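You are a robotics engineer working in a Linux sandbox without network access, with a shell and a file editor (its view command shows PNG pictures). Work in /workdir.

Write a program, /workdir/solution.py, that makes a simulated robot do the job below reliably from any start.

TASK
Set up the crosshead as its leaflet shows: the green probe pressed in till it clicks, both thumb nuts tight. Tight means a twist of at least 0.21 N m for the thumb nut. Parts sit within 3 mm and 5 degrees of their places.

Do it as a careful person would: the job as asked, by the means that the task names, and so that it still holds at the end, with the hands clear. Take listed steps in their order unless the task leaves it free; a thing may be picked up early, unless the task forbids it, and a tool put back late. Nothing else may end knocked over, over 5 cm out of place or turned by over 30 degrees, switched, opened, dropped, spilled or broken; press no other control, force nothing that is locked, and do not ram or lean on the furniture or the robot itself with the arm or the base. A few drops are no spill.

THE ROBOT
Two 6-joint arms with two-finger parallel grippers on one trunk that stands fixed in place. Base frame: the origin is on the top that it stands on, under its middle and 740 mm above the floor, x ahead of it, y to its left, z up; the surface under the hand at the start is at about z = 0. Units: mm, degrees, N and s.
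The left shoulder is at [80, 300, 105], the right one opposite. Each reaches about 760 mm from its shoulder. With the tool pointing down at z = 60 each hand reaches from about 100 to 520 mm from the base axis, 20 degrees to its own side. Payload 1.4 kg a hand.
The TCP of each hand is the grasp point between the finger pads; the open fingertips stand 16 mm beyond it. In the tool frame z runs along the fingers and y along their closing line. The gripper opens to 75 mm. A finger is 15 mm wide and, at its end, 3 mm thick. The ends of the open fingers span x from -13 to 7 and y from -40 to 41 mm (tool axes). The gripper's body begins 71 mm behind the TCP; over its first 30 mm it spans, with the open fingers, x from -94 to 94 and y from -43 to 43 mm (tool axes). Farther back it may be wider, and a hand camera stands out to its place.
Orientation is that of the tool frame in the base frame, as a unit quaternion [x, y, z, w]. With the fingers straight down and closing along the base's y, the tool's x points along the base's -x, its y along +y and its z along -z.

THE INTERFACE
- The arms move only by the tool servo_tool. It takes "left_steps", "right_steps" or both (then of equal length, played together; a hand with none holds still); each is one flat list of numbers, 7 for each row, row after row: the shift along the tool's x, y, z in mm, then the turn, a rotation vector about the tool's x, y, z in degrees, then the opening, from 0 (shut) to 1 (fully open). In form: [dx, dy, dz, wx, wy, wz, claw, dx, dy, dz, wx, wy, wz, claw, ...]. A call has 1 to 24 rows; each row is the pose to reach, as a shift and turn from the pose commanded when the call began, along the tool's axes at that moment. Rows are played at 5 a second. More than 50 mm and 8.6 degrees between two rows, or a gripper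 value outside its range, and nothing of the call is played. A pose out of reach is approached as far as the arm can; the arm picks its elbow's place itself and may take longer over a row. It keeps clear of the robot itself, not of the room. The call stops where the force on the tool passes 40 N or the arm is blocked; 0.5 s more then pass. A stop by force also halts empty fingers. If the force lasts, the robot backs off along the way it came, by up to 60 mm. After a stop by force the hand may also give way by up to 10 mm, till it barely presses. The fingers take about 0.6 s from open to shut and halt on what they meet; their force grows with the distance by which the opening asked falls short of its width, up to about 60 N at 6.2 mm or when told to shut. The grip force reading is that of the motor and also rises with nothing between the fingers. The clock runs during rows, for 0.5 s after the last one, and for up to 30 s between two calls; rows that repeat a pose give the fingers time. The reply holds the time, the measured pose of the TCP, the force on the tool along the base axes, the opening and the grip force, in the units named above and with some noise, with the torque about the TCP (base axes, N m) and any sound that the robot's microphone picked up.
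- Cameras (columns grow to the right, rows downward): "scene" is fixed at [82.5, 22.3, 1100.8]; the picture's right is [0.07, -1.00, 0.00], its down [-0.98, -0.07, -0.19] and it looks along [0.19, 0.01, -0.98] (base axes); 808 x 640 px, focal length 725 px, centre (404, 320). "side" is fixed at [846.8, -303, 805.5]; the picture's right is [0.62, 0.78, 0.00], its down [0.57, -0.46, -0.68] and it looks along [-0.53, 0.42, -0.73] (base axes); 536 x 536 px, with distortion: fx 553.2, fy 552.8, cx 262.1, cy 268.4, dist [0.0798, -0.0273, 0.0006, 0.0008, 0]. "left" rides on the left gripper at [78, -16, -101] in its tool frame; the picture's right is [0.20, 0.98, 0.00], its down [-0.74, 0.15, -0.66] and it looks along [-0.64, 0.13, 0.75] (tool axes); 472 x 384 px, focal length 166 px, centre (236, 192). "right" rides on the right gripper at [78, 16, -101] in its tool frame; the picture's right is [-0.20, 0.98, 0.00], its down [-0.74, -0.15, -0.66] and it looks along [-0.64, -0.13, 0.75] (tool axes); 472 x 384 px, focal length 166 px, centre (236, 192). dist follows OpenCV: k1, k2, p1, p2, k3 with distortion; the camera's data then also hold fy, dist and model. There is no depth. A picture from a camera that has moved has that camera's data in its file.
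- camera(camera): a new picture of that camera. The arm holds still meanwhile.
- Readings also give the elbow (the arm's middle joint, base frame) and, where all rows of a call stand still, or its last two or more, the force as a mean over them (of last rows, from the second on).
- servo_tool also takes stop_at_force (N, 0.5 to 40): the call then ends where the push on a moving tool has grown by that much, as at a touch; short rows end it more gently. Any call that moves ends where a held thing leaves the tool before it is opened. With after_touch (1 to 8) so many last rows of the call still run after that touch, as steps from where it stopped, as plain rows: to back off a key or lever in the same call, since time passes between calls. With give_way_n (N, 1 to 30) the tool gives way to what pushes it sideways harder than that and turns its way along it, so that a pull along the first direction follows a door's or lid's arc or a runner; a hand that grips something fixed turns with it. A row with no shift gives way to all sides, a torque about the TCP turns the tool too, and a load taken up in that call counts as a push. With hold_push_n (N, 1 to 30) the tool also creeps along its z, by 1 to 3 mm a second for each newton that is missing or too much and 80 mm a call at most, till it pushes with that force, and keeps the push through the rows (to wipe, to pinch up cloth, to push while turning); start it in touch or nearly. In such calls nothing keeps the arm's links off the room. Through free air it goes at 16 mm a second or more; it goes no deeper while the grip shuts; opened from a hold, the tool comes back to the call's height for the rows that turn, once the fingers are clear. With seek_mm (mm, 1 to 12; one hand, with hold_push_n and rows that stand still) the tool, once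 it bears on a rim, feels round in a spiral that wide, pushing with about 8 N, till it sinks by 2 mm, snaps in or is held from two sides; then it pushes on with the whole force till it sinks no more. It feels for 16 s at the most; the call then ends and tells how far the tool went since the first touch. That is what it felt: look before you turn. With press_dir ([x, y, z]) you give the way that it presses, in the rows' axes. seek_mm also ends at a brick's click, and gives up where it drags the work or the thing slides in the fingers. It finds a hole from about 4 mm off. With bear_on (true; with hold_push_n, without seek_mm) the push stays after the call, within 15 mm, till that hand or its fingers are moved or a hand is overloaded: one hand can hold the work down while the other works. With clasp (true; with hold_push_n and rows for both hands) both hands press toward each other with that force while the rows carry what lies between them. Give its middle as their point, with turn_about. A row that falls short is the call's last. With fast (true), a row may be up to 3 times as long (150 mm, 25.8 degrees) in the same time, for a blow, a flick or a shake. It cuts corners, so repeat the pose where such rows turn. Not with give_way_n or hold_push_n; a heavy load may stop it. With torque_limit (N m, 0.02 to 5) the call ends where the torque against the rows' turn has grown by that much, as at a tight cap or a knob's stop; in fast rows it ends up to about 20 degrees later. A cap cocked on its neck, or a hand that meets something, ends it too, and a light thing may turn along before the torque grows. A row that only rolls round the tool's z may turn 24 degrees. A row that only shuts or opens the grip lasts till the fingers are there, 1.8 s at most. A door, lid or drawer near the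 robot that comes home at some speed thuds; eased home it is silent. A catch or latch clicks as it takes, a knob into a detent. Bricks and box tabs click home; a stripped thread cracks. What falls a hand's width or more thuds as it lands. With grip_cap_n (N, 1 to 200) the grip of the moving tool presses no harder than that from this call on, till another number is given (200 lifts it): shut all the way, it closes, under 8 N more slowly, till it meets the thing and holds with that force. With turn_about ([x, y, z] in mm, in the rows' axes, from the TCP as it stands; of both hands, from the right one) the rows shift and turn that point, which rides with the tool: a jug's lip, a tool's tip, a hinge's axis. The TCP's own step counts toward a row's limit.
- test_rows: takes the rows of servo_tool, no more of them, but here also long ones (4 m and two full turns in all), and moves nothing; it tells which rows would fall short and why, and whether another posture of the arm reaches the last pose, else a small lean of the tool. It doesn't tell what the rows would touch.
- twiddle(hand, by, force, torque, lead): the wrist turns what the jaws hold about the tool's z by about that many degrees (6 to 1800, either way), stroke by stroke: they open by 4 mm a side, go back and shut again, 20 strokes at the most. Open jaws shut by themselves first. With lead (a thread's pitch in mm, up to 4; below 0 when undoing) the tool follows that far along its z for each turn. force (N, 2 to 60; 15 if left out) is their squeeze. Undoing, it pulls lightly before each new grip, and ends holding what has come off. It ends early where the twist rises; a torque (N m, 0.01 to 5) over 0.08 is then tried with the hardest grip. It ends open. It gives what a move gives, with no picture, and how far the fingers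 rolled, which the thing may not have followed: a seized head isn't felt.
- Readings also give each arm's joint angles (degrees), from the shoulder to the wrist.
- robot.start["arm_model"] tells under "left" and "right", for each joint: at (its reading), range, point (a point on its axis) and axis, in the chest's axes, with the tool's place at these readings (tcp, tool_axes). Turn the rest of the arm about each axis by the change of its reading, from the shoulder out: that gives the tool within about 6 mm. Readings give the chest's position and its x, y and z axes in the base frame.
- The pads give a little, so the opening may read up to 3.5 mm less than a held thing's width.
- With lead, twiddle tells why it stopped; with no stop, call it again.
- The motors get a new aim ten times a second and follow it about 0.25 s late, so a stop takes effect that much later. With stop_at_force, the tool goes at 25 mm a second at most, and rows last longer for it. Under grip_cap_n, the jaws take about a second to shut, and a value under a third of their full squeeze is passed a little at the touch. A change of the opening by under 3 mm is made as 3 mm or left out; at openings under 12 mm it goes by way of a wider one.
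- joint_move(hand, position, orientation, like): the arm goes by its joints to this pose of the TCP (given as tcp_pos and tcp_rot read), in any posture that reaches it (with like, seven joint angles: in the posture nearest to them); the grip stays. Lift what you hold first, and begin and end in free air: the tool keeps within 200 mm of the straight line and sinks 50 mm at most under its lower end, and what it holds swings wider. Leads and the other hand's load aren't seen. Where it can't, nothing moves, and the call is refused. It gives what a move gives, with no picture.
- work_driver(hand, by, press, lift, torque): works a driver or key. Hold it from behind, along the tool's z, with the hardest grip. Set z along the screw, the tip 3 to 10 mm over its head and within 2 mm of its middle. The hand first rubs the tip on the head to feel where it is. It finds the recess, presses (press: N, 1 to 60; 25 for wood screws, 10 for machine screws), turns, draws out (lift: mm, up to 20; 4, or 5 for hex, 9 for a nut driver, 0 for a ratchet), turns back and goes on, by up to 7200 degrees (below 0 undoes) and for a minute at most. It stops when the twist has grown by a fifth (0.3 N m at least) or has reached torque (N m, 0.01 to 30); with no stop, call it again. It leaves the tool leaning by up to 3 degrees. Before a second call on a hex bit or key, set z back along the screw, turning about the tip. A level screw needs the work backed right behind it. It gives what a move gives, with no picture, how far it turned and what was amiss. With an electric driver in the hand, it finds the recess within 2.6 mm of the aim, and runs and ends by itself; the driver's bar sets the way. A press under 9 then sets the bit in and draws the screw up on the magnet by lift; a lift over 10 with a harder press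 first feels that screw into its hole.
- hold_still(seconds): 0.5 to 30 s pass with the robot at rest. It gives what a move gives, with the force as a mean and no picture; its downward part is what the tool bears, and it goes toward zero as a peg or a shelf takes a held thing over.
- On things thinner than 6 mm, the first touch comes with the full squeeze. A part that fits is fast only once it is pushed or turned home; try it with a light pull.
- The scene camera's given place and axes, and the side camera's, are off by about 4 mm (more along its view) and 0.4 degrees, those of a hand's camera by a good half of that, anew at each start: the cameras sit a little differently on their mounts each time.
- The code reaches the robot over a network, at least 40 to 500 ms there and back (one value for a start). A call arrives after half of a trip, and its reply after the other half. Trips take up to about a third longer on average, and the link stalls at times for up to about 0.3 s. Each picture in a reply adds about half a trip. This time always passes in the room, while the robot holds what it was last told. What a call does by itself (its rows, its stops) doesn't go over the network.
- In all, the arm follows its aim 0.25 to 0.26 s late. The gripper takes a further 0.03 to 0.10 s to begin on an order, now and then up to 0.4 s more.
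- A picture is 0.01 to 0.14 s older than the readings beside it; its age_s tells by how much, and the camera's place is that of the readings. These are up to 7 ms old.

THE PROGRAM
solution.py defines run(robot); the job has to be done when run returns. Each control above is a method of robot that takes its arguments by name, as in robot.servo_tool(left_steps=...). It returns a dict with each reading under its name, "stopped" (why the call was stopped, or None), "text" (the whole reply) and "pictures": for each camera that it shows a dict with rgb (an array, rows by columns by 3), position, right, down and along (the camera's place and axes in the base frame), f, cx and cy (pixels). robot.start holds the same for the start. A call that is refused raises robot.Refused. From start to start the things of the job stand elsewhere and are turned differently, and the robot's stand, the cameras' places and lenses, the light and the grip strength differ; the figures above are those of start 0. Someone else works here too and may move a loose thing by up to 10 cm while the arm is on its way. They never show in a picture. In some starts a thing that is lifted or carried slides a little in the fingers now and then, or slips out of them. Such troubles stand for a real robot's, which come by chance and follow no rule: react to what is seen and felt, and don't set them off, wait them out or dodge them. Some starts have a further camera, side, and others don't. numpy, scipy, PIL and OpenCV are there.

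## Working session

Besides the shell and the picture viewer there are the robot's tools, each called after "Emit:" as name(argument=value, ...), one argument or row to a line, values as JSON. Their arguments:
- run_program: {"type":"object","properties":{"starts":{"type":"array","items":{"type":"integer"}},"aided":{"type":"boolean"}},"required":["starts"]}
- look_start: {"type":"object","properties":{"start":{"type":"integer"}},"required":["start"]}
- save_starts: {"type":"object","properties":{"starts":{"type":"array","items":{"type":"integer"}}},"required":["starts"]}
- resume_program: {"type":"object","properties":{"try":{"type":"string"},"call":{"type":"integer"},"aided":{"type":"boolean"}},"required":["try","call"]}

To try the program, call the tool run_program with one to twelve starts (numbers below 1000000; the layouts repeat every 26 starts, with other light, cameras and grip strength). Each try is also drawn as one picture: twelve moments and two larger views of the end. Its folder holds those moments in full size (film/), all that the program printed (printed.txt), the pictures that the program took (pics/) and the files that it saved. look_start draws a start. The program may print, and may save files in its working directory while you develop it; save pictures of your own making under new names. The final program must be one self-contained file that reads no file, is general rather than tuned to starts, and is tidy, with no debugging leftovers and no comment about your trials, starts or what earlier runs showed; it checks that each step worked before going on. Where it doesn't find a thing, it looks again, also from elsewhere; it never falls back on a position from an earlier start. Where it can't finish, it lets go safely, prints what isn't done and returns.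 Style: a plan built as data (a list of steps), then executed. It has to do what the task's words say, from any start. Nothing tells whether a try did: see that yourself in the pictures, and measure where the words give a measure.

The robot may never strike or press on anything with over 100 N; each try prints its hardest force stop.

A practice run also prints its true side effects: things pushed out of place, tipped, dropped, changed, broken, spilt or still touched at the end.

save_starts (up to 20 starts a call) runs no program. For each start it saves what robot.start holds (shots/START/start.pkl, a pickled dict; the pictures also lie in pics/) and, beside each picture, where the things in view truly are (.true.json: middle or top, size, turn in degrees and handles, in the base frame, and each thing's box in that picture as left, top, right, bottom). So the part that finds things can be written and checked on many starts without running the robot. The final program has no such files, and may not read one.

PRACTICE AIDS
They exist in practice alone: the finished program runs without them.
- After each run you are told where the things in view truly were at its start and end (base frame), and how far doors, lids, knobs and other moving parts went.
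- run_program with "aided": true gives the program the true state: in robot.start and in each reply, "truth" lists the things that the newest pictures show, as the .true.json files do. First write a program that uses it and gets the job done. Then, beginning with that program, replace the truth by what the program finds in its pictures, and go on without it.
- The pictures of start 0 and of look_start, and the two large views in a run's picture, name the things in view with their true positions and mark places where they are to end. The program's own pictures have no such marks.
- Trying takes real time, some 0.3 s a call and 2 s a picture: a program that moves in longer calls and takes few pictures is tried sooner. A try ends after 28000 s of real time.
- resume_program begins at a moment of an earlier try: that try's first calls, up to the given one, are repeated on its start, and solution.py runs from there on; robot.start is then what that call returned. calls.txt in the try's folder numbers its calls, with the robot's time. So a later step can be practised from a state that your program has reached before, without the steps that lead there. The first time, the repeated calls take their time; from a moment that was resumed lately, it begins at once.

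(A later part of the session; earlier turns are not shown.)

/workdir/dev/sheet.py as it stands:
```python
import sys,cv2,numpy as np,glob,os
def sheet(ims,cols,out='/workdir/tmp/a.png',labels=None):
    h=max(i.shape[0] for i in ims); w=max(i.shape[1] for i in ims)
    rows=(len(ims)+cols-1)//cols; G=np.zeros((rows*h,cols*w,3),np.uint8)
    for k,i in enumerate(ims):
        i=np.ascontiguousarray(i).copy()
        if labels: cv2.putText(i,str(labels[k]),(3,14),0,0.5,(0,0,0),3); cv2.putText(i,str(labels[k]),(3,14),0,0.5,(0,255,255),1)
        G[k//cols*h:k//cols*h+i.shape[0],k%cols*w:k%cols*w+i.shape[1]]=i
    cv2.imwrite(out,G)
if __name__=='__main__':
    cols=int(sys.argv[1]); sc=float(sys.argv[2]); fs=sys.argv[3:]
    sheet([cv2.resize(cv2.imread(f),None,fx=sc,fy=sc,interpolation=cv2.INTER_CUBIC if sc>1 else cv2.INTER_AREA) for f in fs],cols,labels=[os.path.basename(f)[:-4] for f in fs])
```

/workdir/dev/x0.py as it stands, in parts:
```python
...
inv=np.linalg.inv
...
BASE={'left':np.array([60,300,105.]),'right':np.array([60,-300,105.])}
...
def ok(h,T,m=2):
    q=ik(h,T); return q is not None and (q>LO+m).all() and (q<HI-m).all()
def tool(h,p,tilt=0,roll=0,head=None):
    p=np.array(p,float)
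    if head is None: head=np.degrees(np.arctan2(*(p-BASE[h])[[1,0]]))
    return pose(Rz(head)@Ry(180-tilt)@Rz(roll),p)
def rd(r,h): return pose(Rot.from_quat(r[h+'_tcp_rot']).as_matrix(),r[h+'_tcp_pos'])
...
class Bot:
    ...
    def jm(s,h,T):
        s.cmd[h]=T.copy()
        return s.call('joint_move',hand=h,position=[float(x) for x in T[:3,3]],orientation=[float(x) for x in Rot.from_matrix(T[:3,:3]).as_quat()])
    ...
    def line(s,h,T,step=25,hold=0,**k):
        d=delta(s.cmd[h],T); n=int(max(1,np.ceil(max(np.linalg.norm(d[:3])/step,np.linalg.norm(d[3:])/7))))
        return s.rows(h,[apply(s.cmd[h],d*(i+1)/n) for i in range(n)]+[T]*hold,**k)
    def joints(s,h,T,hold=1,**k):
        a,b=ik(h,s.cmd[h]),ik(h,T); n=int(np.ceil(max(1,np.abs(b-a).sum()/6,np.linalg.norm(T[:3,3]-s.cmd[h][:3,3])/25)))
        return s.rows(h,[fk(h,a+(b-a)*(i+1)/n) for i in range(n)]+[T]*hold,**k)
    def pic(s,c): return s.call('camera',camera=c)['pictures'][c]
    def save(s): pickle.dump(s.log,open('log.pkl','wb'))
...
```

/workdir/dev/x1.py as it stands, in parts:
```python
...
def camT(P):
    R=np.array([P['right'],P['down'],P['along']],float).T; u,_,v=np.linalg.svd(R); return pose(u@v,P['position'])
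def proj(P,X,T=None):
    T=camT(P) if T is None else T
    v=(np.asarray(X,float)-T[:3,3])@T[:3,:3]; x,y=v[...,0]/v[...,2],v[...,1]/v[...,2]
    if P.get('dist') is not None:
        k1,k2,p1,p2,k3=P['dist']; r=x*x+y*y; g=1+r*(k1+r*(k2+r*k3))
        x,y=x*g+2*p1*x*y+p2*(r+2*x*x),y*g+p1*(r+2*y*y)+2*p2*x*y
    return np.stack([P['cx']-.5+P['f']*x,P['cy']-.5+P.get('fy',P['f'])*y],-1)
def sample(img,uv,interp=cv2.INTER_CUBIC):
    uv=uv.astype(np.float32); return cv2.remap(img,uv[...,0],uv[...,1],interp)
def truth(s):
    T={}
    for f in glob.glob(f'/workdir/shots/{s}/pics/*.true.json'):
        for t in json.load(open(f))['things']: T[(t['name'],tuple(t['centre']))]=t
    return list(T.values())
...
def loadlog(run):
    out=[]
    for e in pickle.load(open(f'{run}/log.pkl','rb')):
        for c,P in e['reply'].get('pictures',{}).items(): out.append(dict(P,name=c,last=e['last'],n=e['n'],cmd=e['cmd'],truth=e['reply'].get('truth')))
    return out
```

```bash
cd /workdir; cat > solution.py <<'E'
import sys; sys.path.insert(0,'/workdir/dev')
from x1 import *
def run(robot):
    b=Bot(robot)
    tr=truth(0); done=set()
    def hop(h,T):
        for P in (b.cmd[h],T):
            p=P[:3,3].copy(); p[2]=215; b.joints(h,tool(h,p,30),hold=0)
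        b.line(h,T,hold=2)
    b.jm('left',tool('left',[380,290,200],20)); b.jm('right',tool('right',[380,-290,200],20))
    for t in tr:
        p=np.array(t['centre']); h='left' if p[1]>0 else 'right'
        if t['name']=='die polish tin': continue
        if t['name']=='cartridge heater' and p[1]!=-316: continue
        u=(p-BASE[h])*[1,1,0]; u/=np.linalg.norm(u); top=t['foot_top_z'][1]; p[2]=0
        first=True
        for a,z,tilt in ((0,top+50,15),(35,top+25,0),(0,top+25,0),(45,max(top+20,45),35),(0,top+25,35)):
            T=tool(h,p+a*u+[0,0,z],tilt)
            if not ok(h,T): continue
            c=(T@[78,0,-101,1])[:3]
            if any(np.abs(x[:2]-[328,123]).max()<100 and x[2]<190 for x in (c,T[:3,3])): continue
            if first: hop(h,T); first=False
            else: b.line(h,T,hold=2)
            b.pic(h); b.log[-1]['tag']=t
    b.save()
E
```

```text
(no output)
```

Emit:
run_program(
  starts=[0],
)

```text
start 0: the program crashed; ended at 156 s after 117 calls; force stops 0; side effects: none; picture: runs/006_start0/film.png
truly, at the start (base frame, mm): flow sleeve middle [339.0, 306.0, 20.0], turned -126.0 degrees; brass guider middle [468.0, 252.0, 22.0], turned -176.0 degrees; melt ring middle [242.0, 438.0, 8.0], turned 2.0 degrees; die carrier middle [524.0, 328.0, 11.0], turned 9.0 degrees; nosed die middle [230.0, 236.0, 13.0], turned -85.0 degrees; clamp plate middle [245.0, -90.0, 5.0], turned -106.0 degrees; thrust collar middle [448.0, 147.0, 5.0], turned 154.0 degrees; thrust collar middle [282.0, -207.0, 5.0], turned 37.0 degrees; cartridge heater middle [552.0, 87.0, 29.0], turned -161.0 degrees; cartridge heater middle [210.0, 9.0, 29.0], turned -168.0 degrees; cartridge heater middle [421.0, 26.0, 29.0], turned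 98.0 degrees; cartridge heater middle [430.0, -316.0, 29.0], turned 170.0 degrees; thumb nut middle [325.0, -144.0, 7.0], turned 171.0 degrees; thumb nut middle [146.0, 137.0, 7.0], turned -137.0 degrees; heat probe middle [470.0, -5.0, 45.0], turned -90.0 degrees; die polish tin middle [680.0, -405.0, 18.0], turned -42.0 degrees
truly, at the end (base frame, mm): flow sleeve middle [339.0, 306.0, 20.0], turned -126.0 degrees; brass guider middle [468.0, 252.0, 22.0], turned -176.0 degrees; melt ring middle [242.0, 438.0, 8.0], turned 2.0 degrees; die carrier middle [524.0, 328.0, 11.0], turned 9.0 degrees; nosed die middle [230.0, 236.0, 13.0], turned -85.0 degrees; clamp plate middle [245.0, -90.0, 5.0], turned -106.0 degrees; thrust collar middle [448.0, 147.0, 5.0], turned 154.0 degrees; thrust collar middle [282.0, -207.0, 5.0], turned 37.0 degrees; cartridge heater middle [552.0, 87.0, 29.0], turned -161.0 degrees; cartridge heater middle [210.0, 9.0, 29.0], turned -168.0 degrees; cartridge heater middle [421.0, 26.0, 29.0], turned 98.0 degrees; cartridge heater middle [430.0, -316.0, 29.0], turned 170.0 degrees; thumb nut middle [325.0, -144.0, 7.0], turned 171.0 degrees; thumb nut middle [146.0, 137.0, 7.0], turned -137.0 degrees; heat probe middle [470.0, -5.0, 45.0], turned -90.0 degrees
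Traceback (most recent call last):
  File "solution.py", line 22, in run
    if first: hop(h,T); first=False
              ~~~^^^^^
  File "solution.py", line 8, in hop
    p=P[:3,3].copy(); p[2]=215; b.joints(h,tool(h,p,30),hold=0)
                                ~~~~~~~~^^^^^^^^^^^^^^^^^^^^^^^
  File "/workdir/dev/x0.py", line 65, in joints
    a,b=ik(h,s.cmd[h]),ik(h,T); n=int(np.ceil(max(1,np.abs(b-a).sum()/6,np.linalg.norm(T[:3,3]-s.cmd[h][:3,3])/25)))
                                                           ~^~
TypeError: unsupported operand type(s) for -: 'NoneType' and 'float'
```

```bash
cd /workdir/dev; cat >> x1.py <<'E'
def loadpics(run):
    out=[]
    for f in sorted(glob.glob(f'{run}/pics/*[tde].json')):
        if 'true' in f: continue
        P=json.load(open(f)); P['rgb']=cv2.imread(f[:-4]+'png')[:,:,::-1].copy(); P['name']=f[:-5].split('_')[-1]; P['id']=os.path.basename(f)[:-5]; out.append(P)
    return out
def facing(P,p,half=45,px=300,T=None):
    T=camT(P) if T is None else T
    d=np.array(p)-T[:3,3]; d/=np.linalg.norm(d); r=np.cross(d,[0,0,1]); r/=np.linalg.norm(r); dn=np.cross(d,r)
    g=(np.arange(px)-px/2+.5)*2*half/px
    return sample(P['rgb'][:,:,::-1].copy(),proj(P,p+g[None,:,None]*r+g[:,None,None]*dn,T))
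E
python3 - <<'E'
from x1 import *
L=[P for P in loadpics('../runs/006_start0') if not P['id'].startswith('000')]
ims=[];lab=[]
for nm in ('flow sleeve','brass guider','melt ring','die carrier','nosed die','clamp plate','thrust collar','cartridge heater','thumb nut','heat probe'):
    C=[]
    for t in truth(0):
        if t['name']!=nm: continue
        p=np.array(t['centre'])
        for P in L:
            uv=proj(P,p); v=p-P['position']; z=v@P['along']
            if z>0 and 25<uv[0]<450 and 20<uv[1]<190: C.append((z,np.degrees(np.arcsin(-v[2]/np.linalg.norm(v))),P,p))
    C.sort(key=lambda c:c[0]); lo=[c for c in C if c[1]<42][:1]; mid=[c for c in C if 42<=c[1]<62][:1]; hi=[c for c in C if c[1]>=62][:1]
    for c in (lo+mid+hi+C)[:3]:
        ims.append(facing(c[2],c[3],70 if 'plate' in nm else 45)); lab.append(f"{c[2]['id']} el{c[1]:.0f} z{c[0]:.0f}")
sheet(ims,6,labels=lab)
E
```

```text
(no output)
```

View /workdir/tmp/a.png

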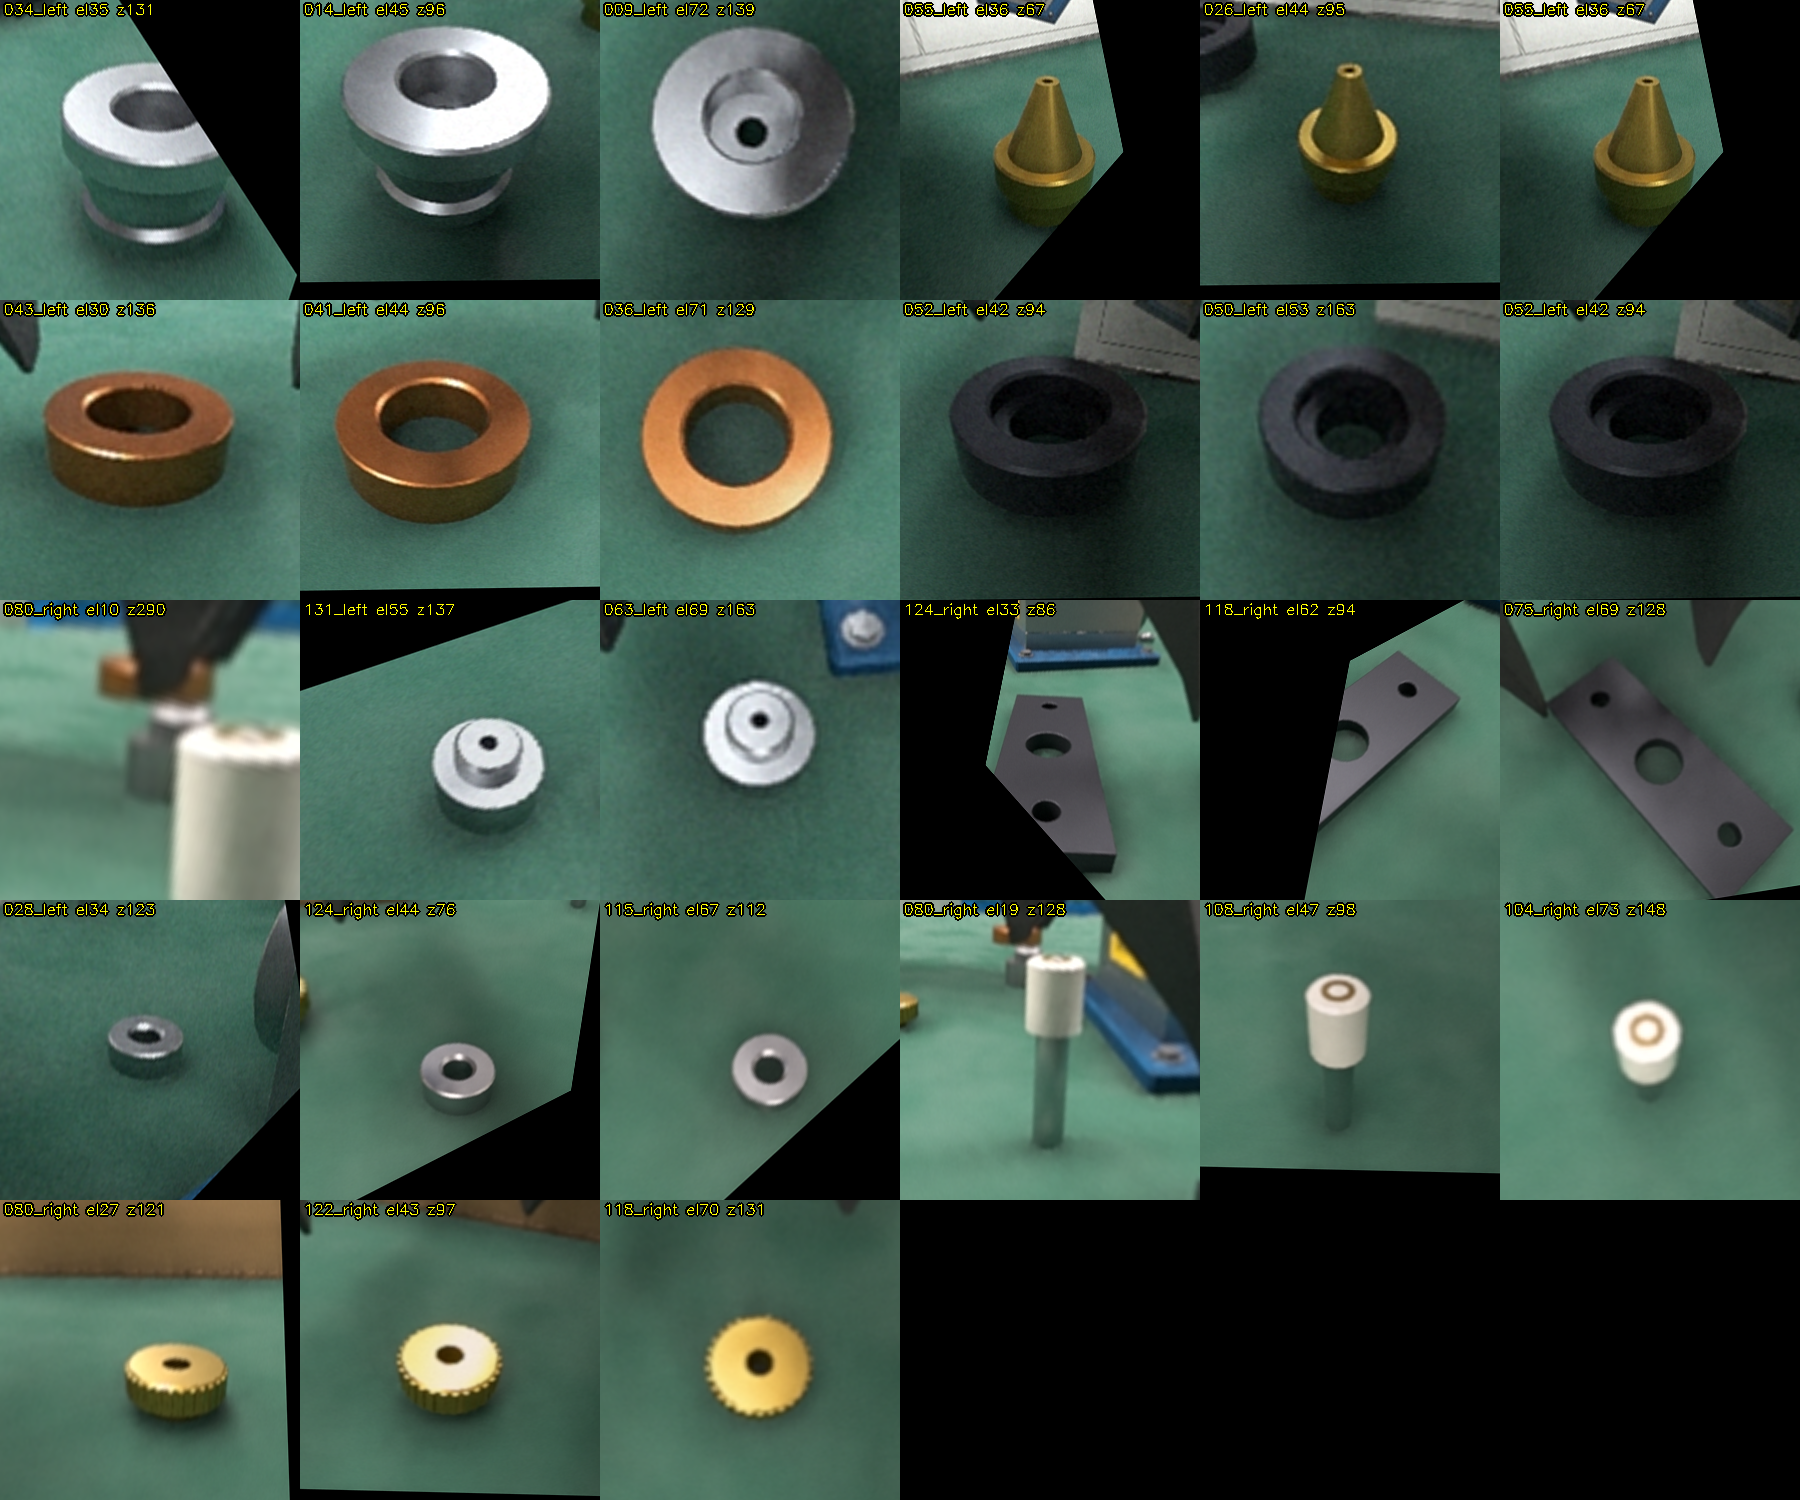

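```bash
cd /workdir; cat > solution.py <<'E'
import sys; sys.path.insert(0,'/workdir/dev')
from x1 import *
def run(robot):
    b=Bot(robot); h='left'
    b.jm('left',tool('left',[380,290,200],20)); b.jm('right',tool('right',[250,-450,200],20))
    b.joints(h,tool(h,[380,250,330],60))
    for roll,g in ((0,1),(0,0.3),(90,.3),(90,1),(-90,1),(-90,0)):
        T=tool(h,[340,40,520],108,roll); print(ok(h,T))
        b.joints(h,T,hold=5,grip=g); b.pic('scene'); b.pic(h)
    b.save()
E
```

```text
(no output)
```

Emit:
run_program(
  starts=[0],
)

```text
start 0: the program ran to its end; ended at 34 s after 23 calls; force stops 0; side effects: none; picture: runs/007_start0/film.png
truly, at the start (base frame, mm): flow sleeve middle [339.0, 306.0, 20.0], turned -126.0 degrees; brass guider middle [468.0, 252.0, 22.0], turned -176.0 degrees; melt ring middle [242.0, 438.0, 8.0], turned 2.0 degrees; die carrier middle [524.0, 328.0, 11.0], turned 9.0 degrees; nosed die middle [230.0, 236.0, 13.0], turned -85.0 degrees; clamp plate middle [245.0, -90.0, 5.0], turned -106.0 degrees; thrust collar middle [448.0, 147.0, 5.0], turned 154.0 degrees; thrust collar middle [282.0, -207.0, 5.0], turned 37.0 degrees; cartridge heater middle [552.0, 87.0, 29.0], turned -161.0 degrees; cartridge heater middle [210.0, 9.0, 29.0], turned -168.0 degrees; cartridge heater middle [421.0, 26.0, 29.0], turned 98.0 degrees; cartridge heater middle [430.0, -316.0, 29.0], turned 170.0 degrees; thumb nut middle [325.0, -144.0, 7.0], turned 171.0 degrees; thumb nut middle [146.0, 137.0, 7.0], turned -137.0 degrees; heat probe middle [470.0, -5.0, 45.0], turned -90.0 degrees; die polish tin middle [680.0, -405.0, 18.0], turned -42.0 degrees
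truly, at the end (base frame, mm): flow sleeve middle [339.0, 306.0, 20.0], turned -126.0 degrees; brass guider middle [468.0, 252.0, 22.0], turned -176.0 degrees; melt ring middle [242.0, 438.0, 8.0], turned 2.0 degrees; die carrier middle [524.0, 328.0, 11.0], turned 9.0 degrees; nosed die middle [230.0, 236.0, 13.0], turned -85.0 degrees; clamp plate middle [245.0, -90.0, 5.0], turned -106.0 degrees; thrust collar middle [448.0, 147.0, 5.0], turned 154.0 degrees; thrust collar middle [282.0, -207.0, 5.0], turned 37.0 degrees; cartridge heater middle [552.0, 87.0, 29.0], turned -161.0 degrees; cartridge heater middle [210.0, 9.0, 29.0], turned -168.0 degrees; cartridge heater middle [421.0, 26.0, 29.0], turned 98.0 degrees; cartridge heater middle [430.0, -316.0, 29.0], turned 170.0 degrees; thumb nut middle [325.0, -144.0, 7.0], turned 171.0 degrees; thumb nut middle [146.0, 137.0, 7.0], turned -137.0 degrees; heat probe middle [470.0, -5.0, 45.0], turned -90.0 degrees
True
True
True
True
True
True
```

```bash
cd /workdir/dev; python3 - <<'E'
from x1 import *
L=[P for P in loadlog('../runs/007_start0') if P['name']=='scene']
ims=[]
for k,P in enumerate(L):
    T=rd(P['last'],'left'); s=2.5
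    a=(np.arange(600)-300)/s; z=np.arange(600)/s-210
    A,Z=np.meshgrid(a,z)
    X=np.stack([0*A,A,Z],-1) if k<2 else np.stack([A,0*A,Z],-1)
    im=sample(P['rgb'][:,:,::-1].copy(),proj(P,X@T[:3,:3].T+T[:3,3])); im=(255*(im/255.)**.6).astype(np.uint8)
    for v in range(0,600,50): im[::4,v]=(0,0,255)
    for v in range(25,600,50): im[v,::4]=(0,0,255)
    im[:,300]=(0,255,255); im[525]=(0,255,255)
    ims.append(im)
sheet(ims,3)
E
```

```text
(no output)
```

View /workdir/tmp/a.png

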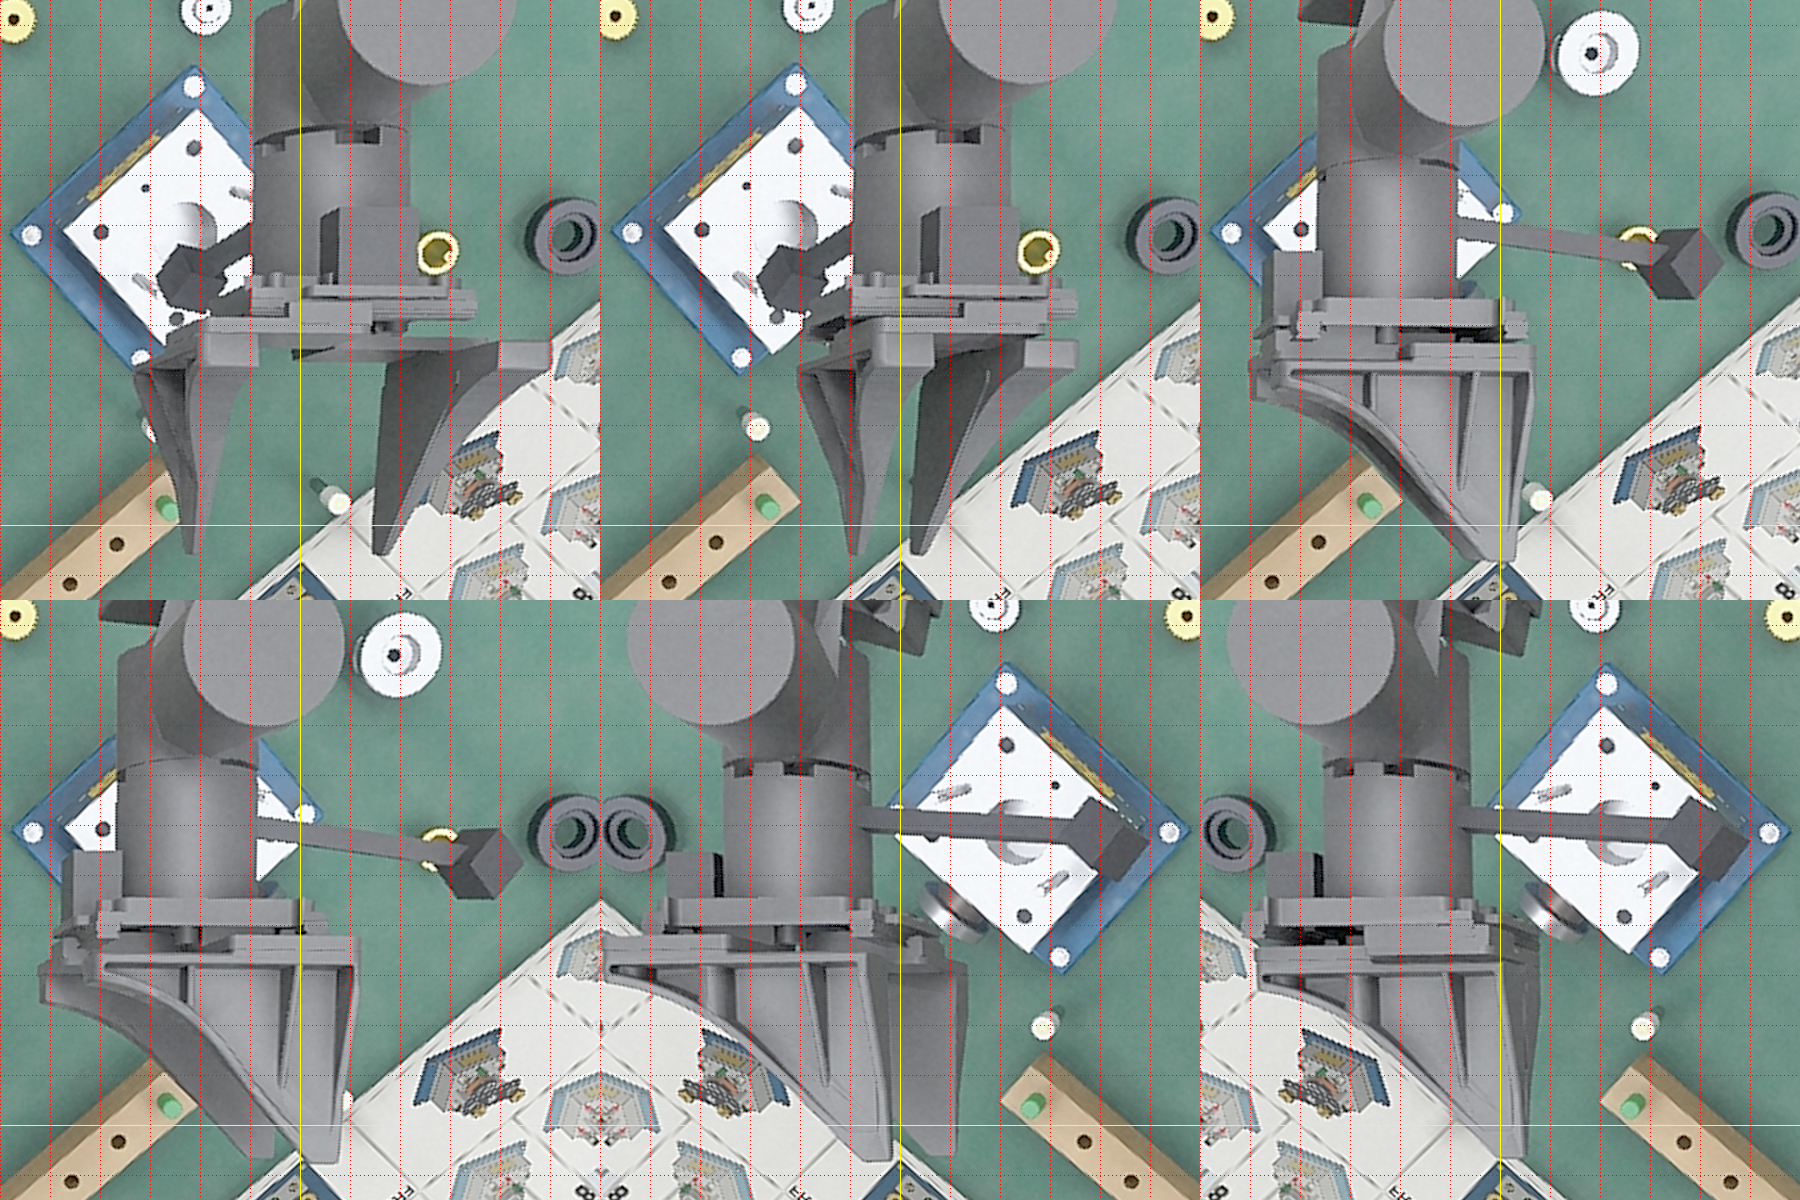

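```bash
cd /workdir/dev; python3 - <<'E'
from x2 import *
g,L=pickle.load(open('../tmp/fit0.pkl','rb'))
ims=[];lab=[]
for P in L:
    if P['n'] in (8,12,21,29,31,33):
        T=P['T']; p=np.array([0,42.,0]); d=(p-T[:3,3])*[1,1,0]; d/=np.linalg.norm(d); r=np.cross(d,[0,0,1])
        a=(np.arange(240)-120)/6; z=180-np.arange(720)/6
        im=sample(P['rgb'][:,:,::-1].copy(),proj(P,p+a[None,:,None]*r+z[:,None,None]*np.array([0,0,1]),T))
        im[::60,::3]=(0,0,255); im[::3,::30]=(0,0,255); ims.append(im); lab.append(f"{P['n']} el{np.degrees(np.arctan2(T[2,3]-160,np.linalg.norm((p-T[:3,3])[:2]))):.0f}")
sheet(ims,6,labels=lab)
E
```

```text
(no output)
```

View /workdir/tmp/a.png

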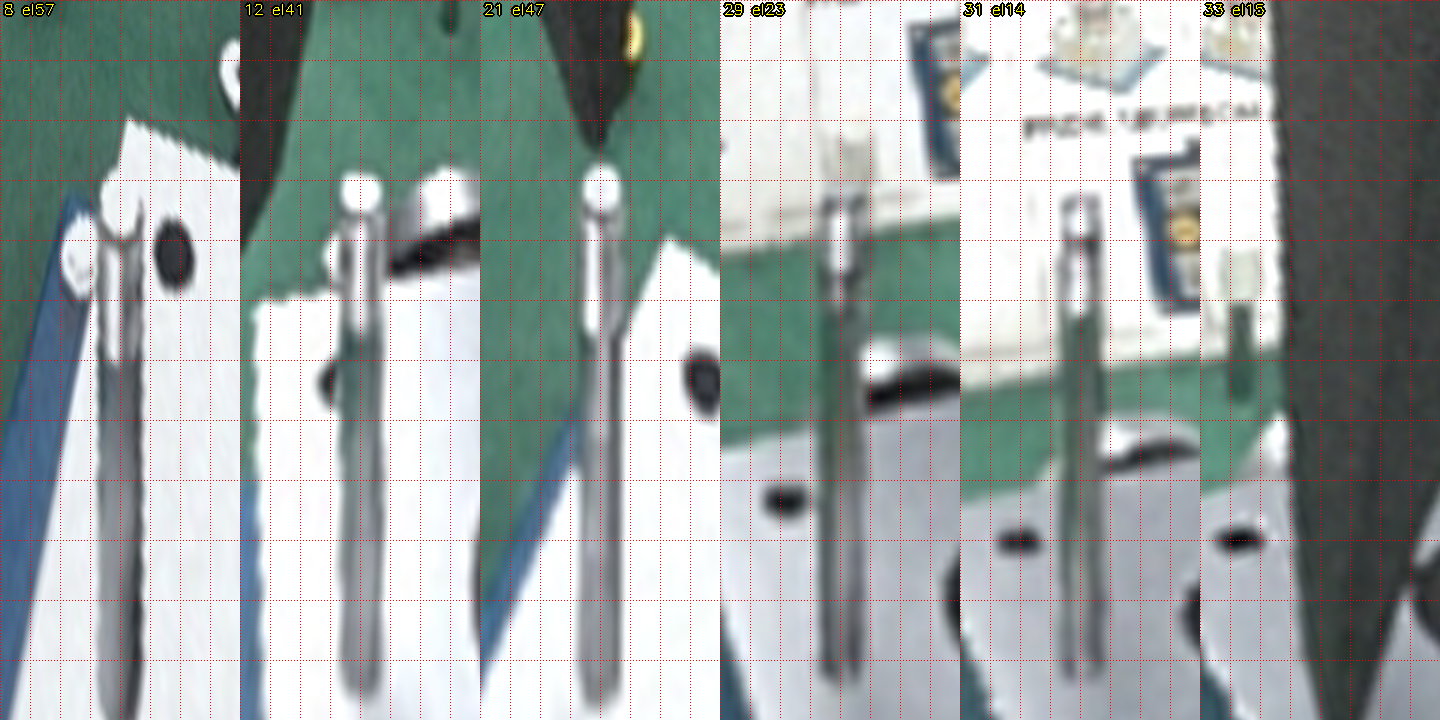

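```bash
cd /workdir
mkdir -p src; cat > src/a_geometry.py <<'E'
"""Sets up the extrusion crosshead as its leaflet shows.

Units are mm, degrees, N and s. A pose is a 4 x 4 matrix in the base frame.
"""
import itertools
from dataclasses import dataclass, field

import cv2
import numpy as np
from scipy.optimize import least_squares
from scipy.spatial.transform import Rotation

# ---------------------------------------------------------------- geometry

UP = np.array([0.0, 0.0, 1.0])
norm = np.linalg.norm


def unit(v):
    return v / np.maximum(norm(v, axis=-1, keepdims=True), 1e-9)


def about(axis, degrees):
    """Rotation matrices about a coordinate axis (0, 1 or 2), for one angle or many."""
    a = np.radians(degrees)
    i, j = (axis + 1) % 3, (axis + 2) % 3
    R = np.zeros(np.shape(a) + (3, 3))
    R[..., axis, axis] = 1
    R[..., i, i] = R[..., j, j] = np.cos(a)
    R[..., j, i] = np.sin(a)
    R[..., i, j] = -np.sin(a)
    return R


def pose(R=np.eye(3), p=(0, 0, 0)):
    T = np.zeros(np.broadcast_shapes(np.shape(R)[:-2], np.shape(p)[:-1]) + (4, 4))
    T[..., :3, :3], T[..., :3, 3], T[..., 3, 3] = R, p, 1
    return T


def inverse(T):
    return np.linalg.inv(T)


def carry(T, points):
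    return np.asarray(points, float) @ T[:3, :3].T + T[:3, 3]


def twist(d):
    """The pose of a shift and a rotation vector in degrees."""
    return pose(cv2.Rodrigues(np.radians(np.asarray(d[3:6], float)))[0], d[:3])


def untwist(T):
    turn = Rotation.from_matrix(T[..., :3, :3]).as_rotvec(degrees=True)
    return np.concatenate([T[..., :3, 3], turn], -1)


def shifted(T, shift):
    return pose(T[:3, :3], T[:3, 3] + shift)


def turned(T, rotation, point):
    """T turned by a rotation of the base frame about a point."""
    return pose(rotation @ T[:3, :3], point + rotation @ (T[:3, 3] - point))


def between(A, B, share):
    return A @ twist(untwist(inverse(A) @ B) * share)


def aligning(a, b):
    """The smallest rotation that takes direction a to direction b."""
    axis = np.cross(a, b)
    return cv2.Rodrigues(unit(axis) * np.arctan2(norm(axis), a @ b))[0]


def angle(a, b):
    return float(np.degrees(np.arctan2(norm(np.cross(a, b)), a @ b)))


def bearing(v):
    return float(np.degrees(np.arctan2(v[1], v[0])))


def flat(x, y, yaw=0.0, z=0.0):
    return pose(about(2, yaw), (x, y, z))


def spokes(count):
    a = np.arange(count) * 2 * np.pi / count
    return np.stack([np.cos(a), np.sin(a), 0 * a], 1)
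E
cd dev; python3 - <<'E'
from x2 import *
# zoomed views in the vertical plane through each part's axis
L={P['id']:P for P in loadpics('../runs/006_start0')}
ims=[];lab=[]
tr=truth(0)
for id,nm,k in (('034_left','flow sleeve',0),('055_left','brass guider',0),('131_left','nosed die',0),('080_right','cartridge heater',1),('080_right','thumb nut',0),('124_right','heat probe',0)):
    P=L[id]; t=[t for t in tr if t['name']==nm]; t=min(t,key=lambda t:np.linalg.norm(np.array(t['centre'])-P['position']))
    ims.append(facing(P,np.array(t['centre']),50,500)); lab.append(id)
ims=[(255*(i/255.)**.65).astype(np.uint8) for i in ims]
sheet(ims,3,labels=lab)
E
```

```text
(no output)
```

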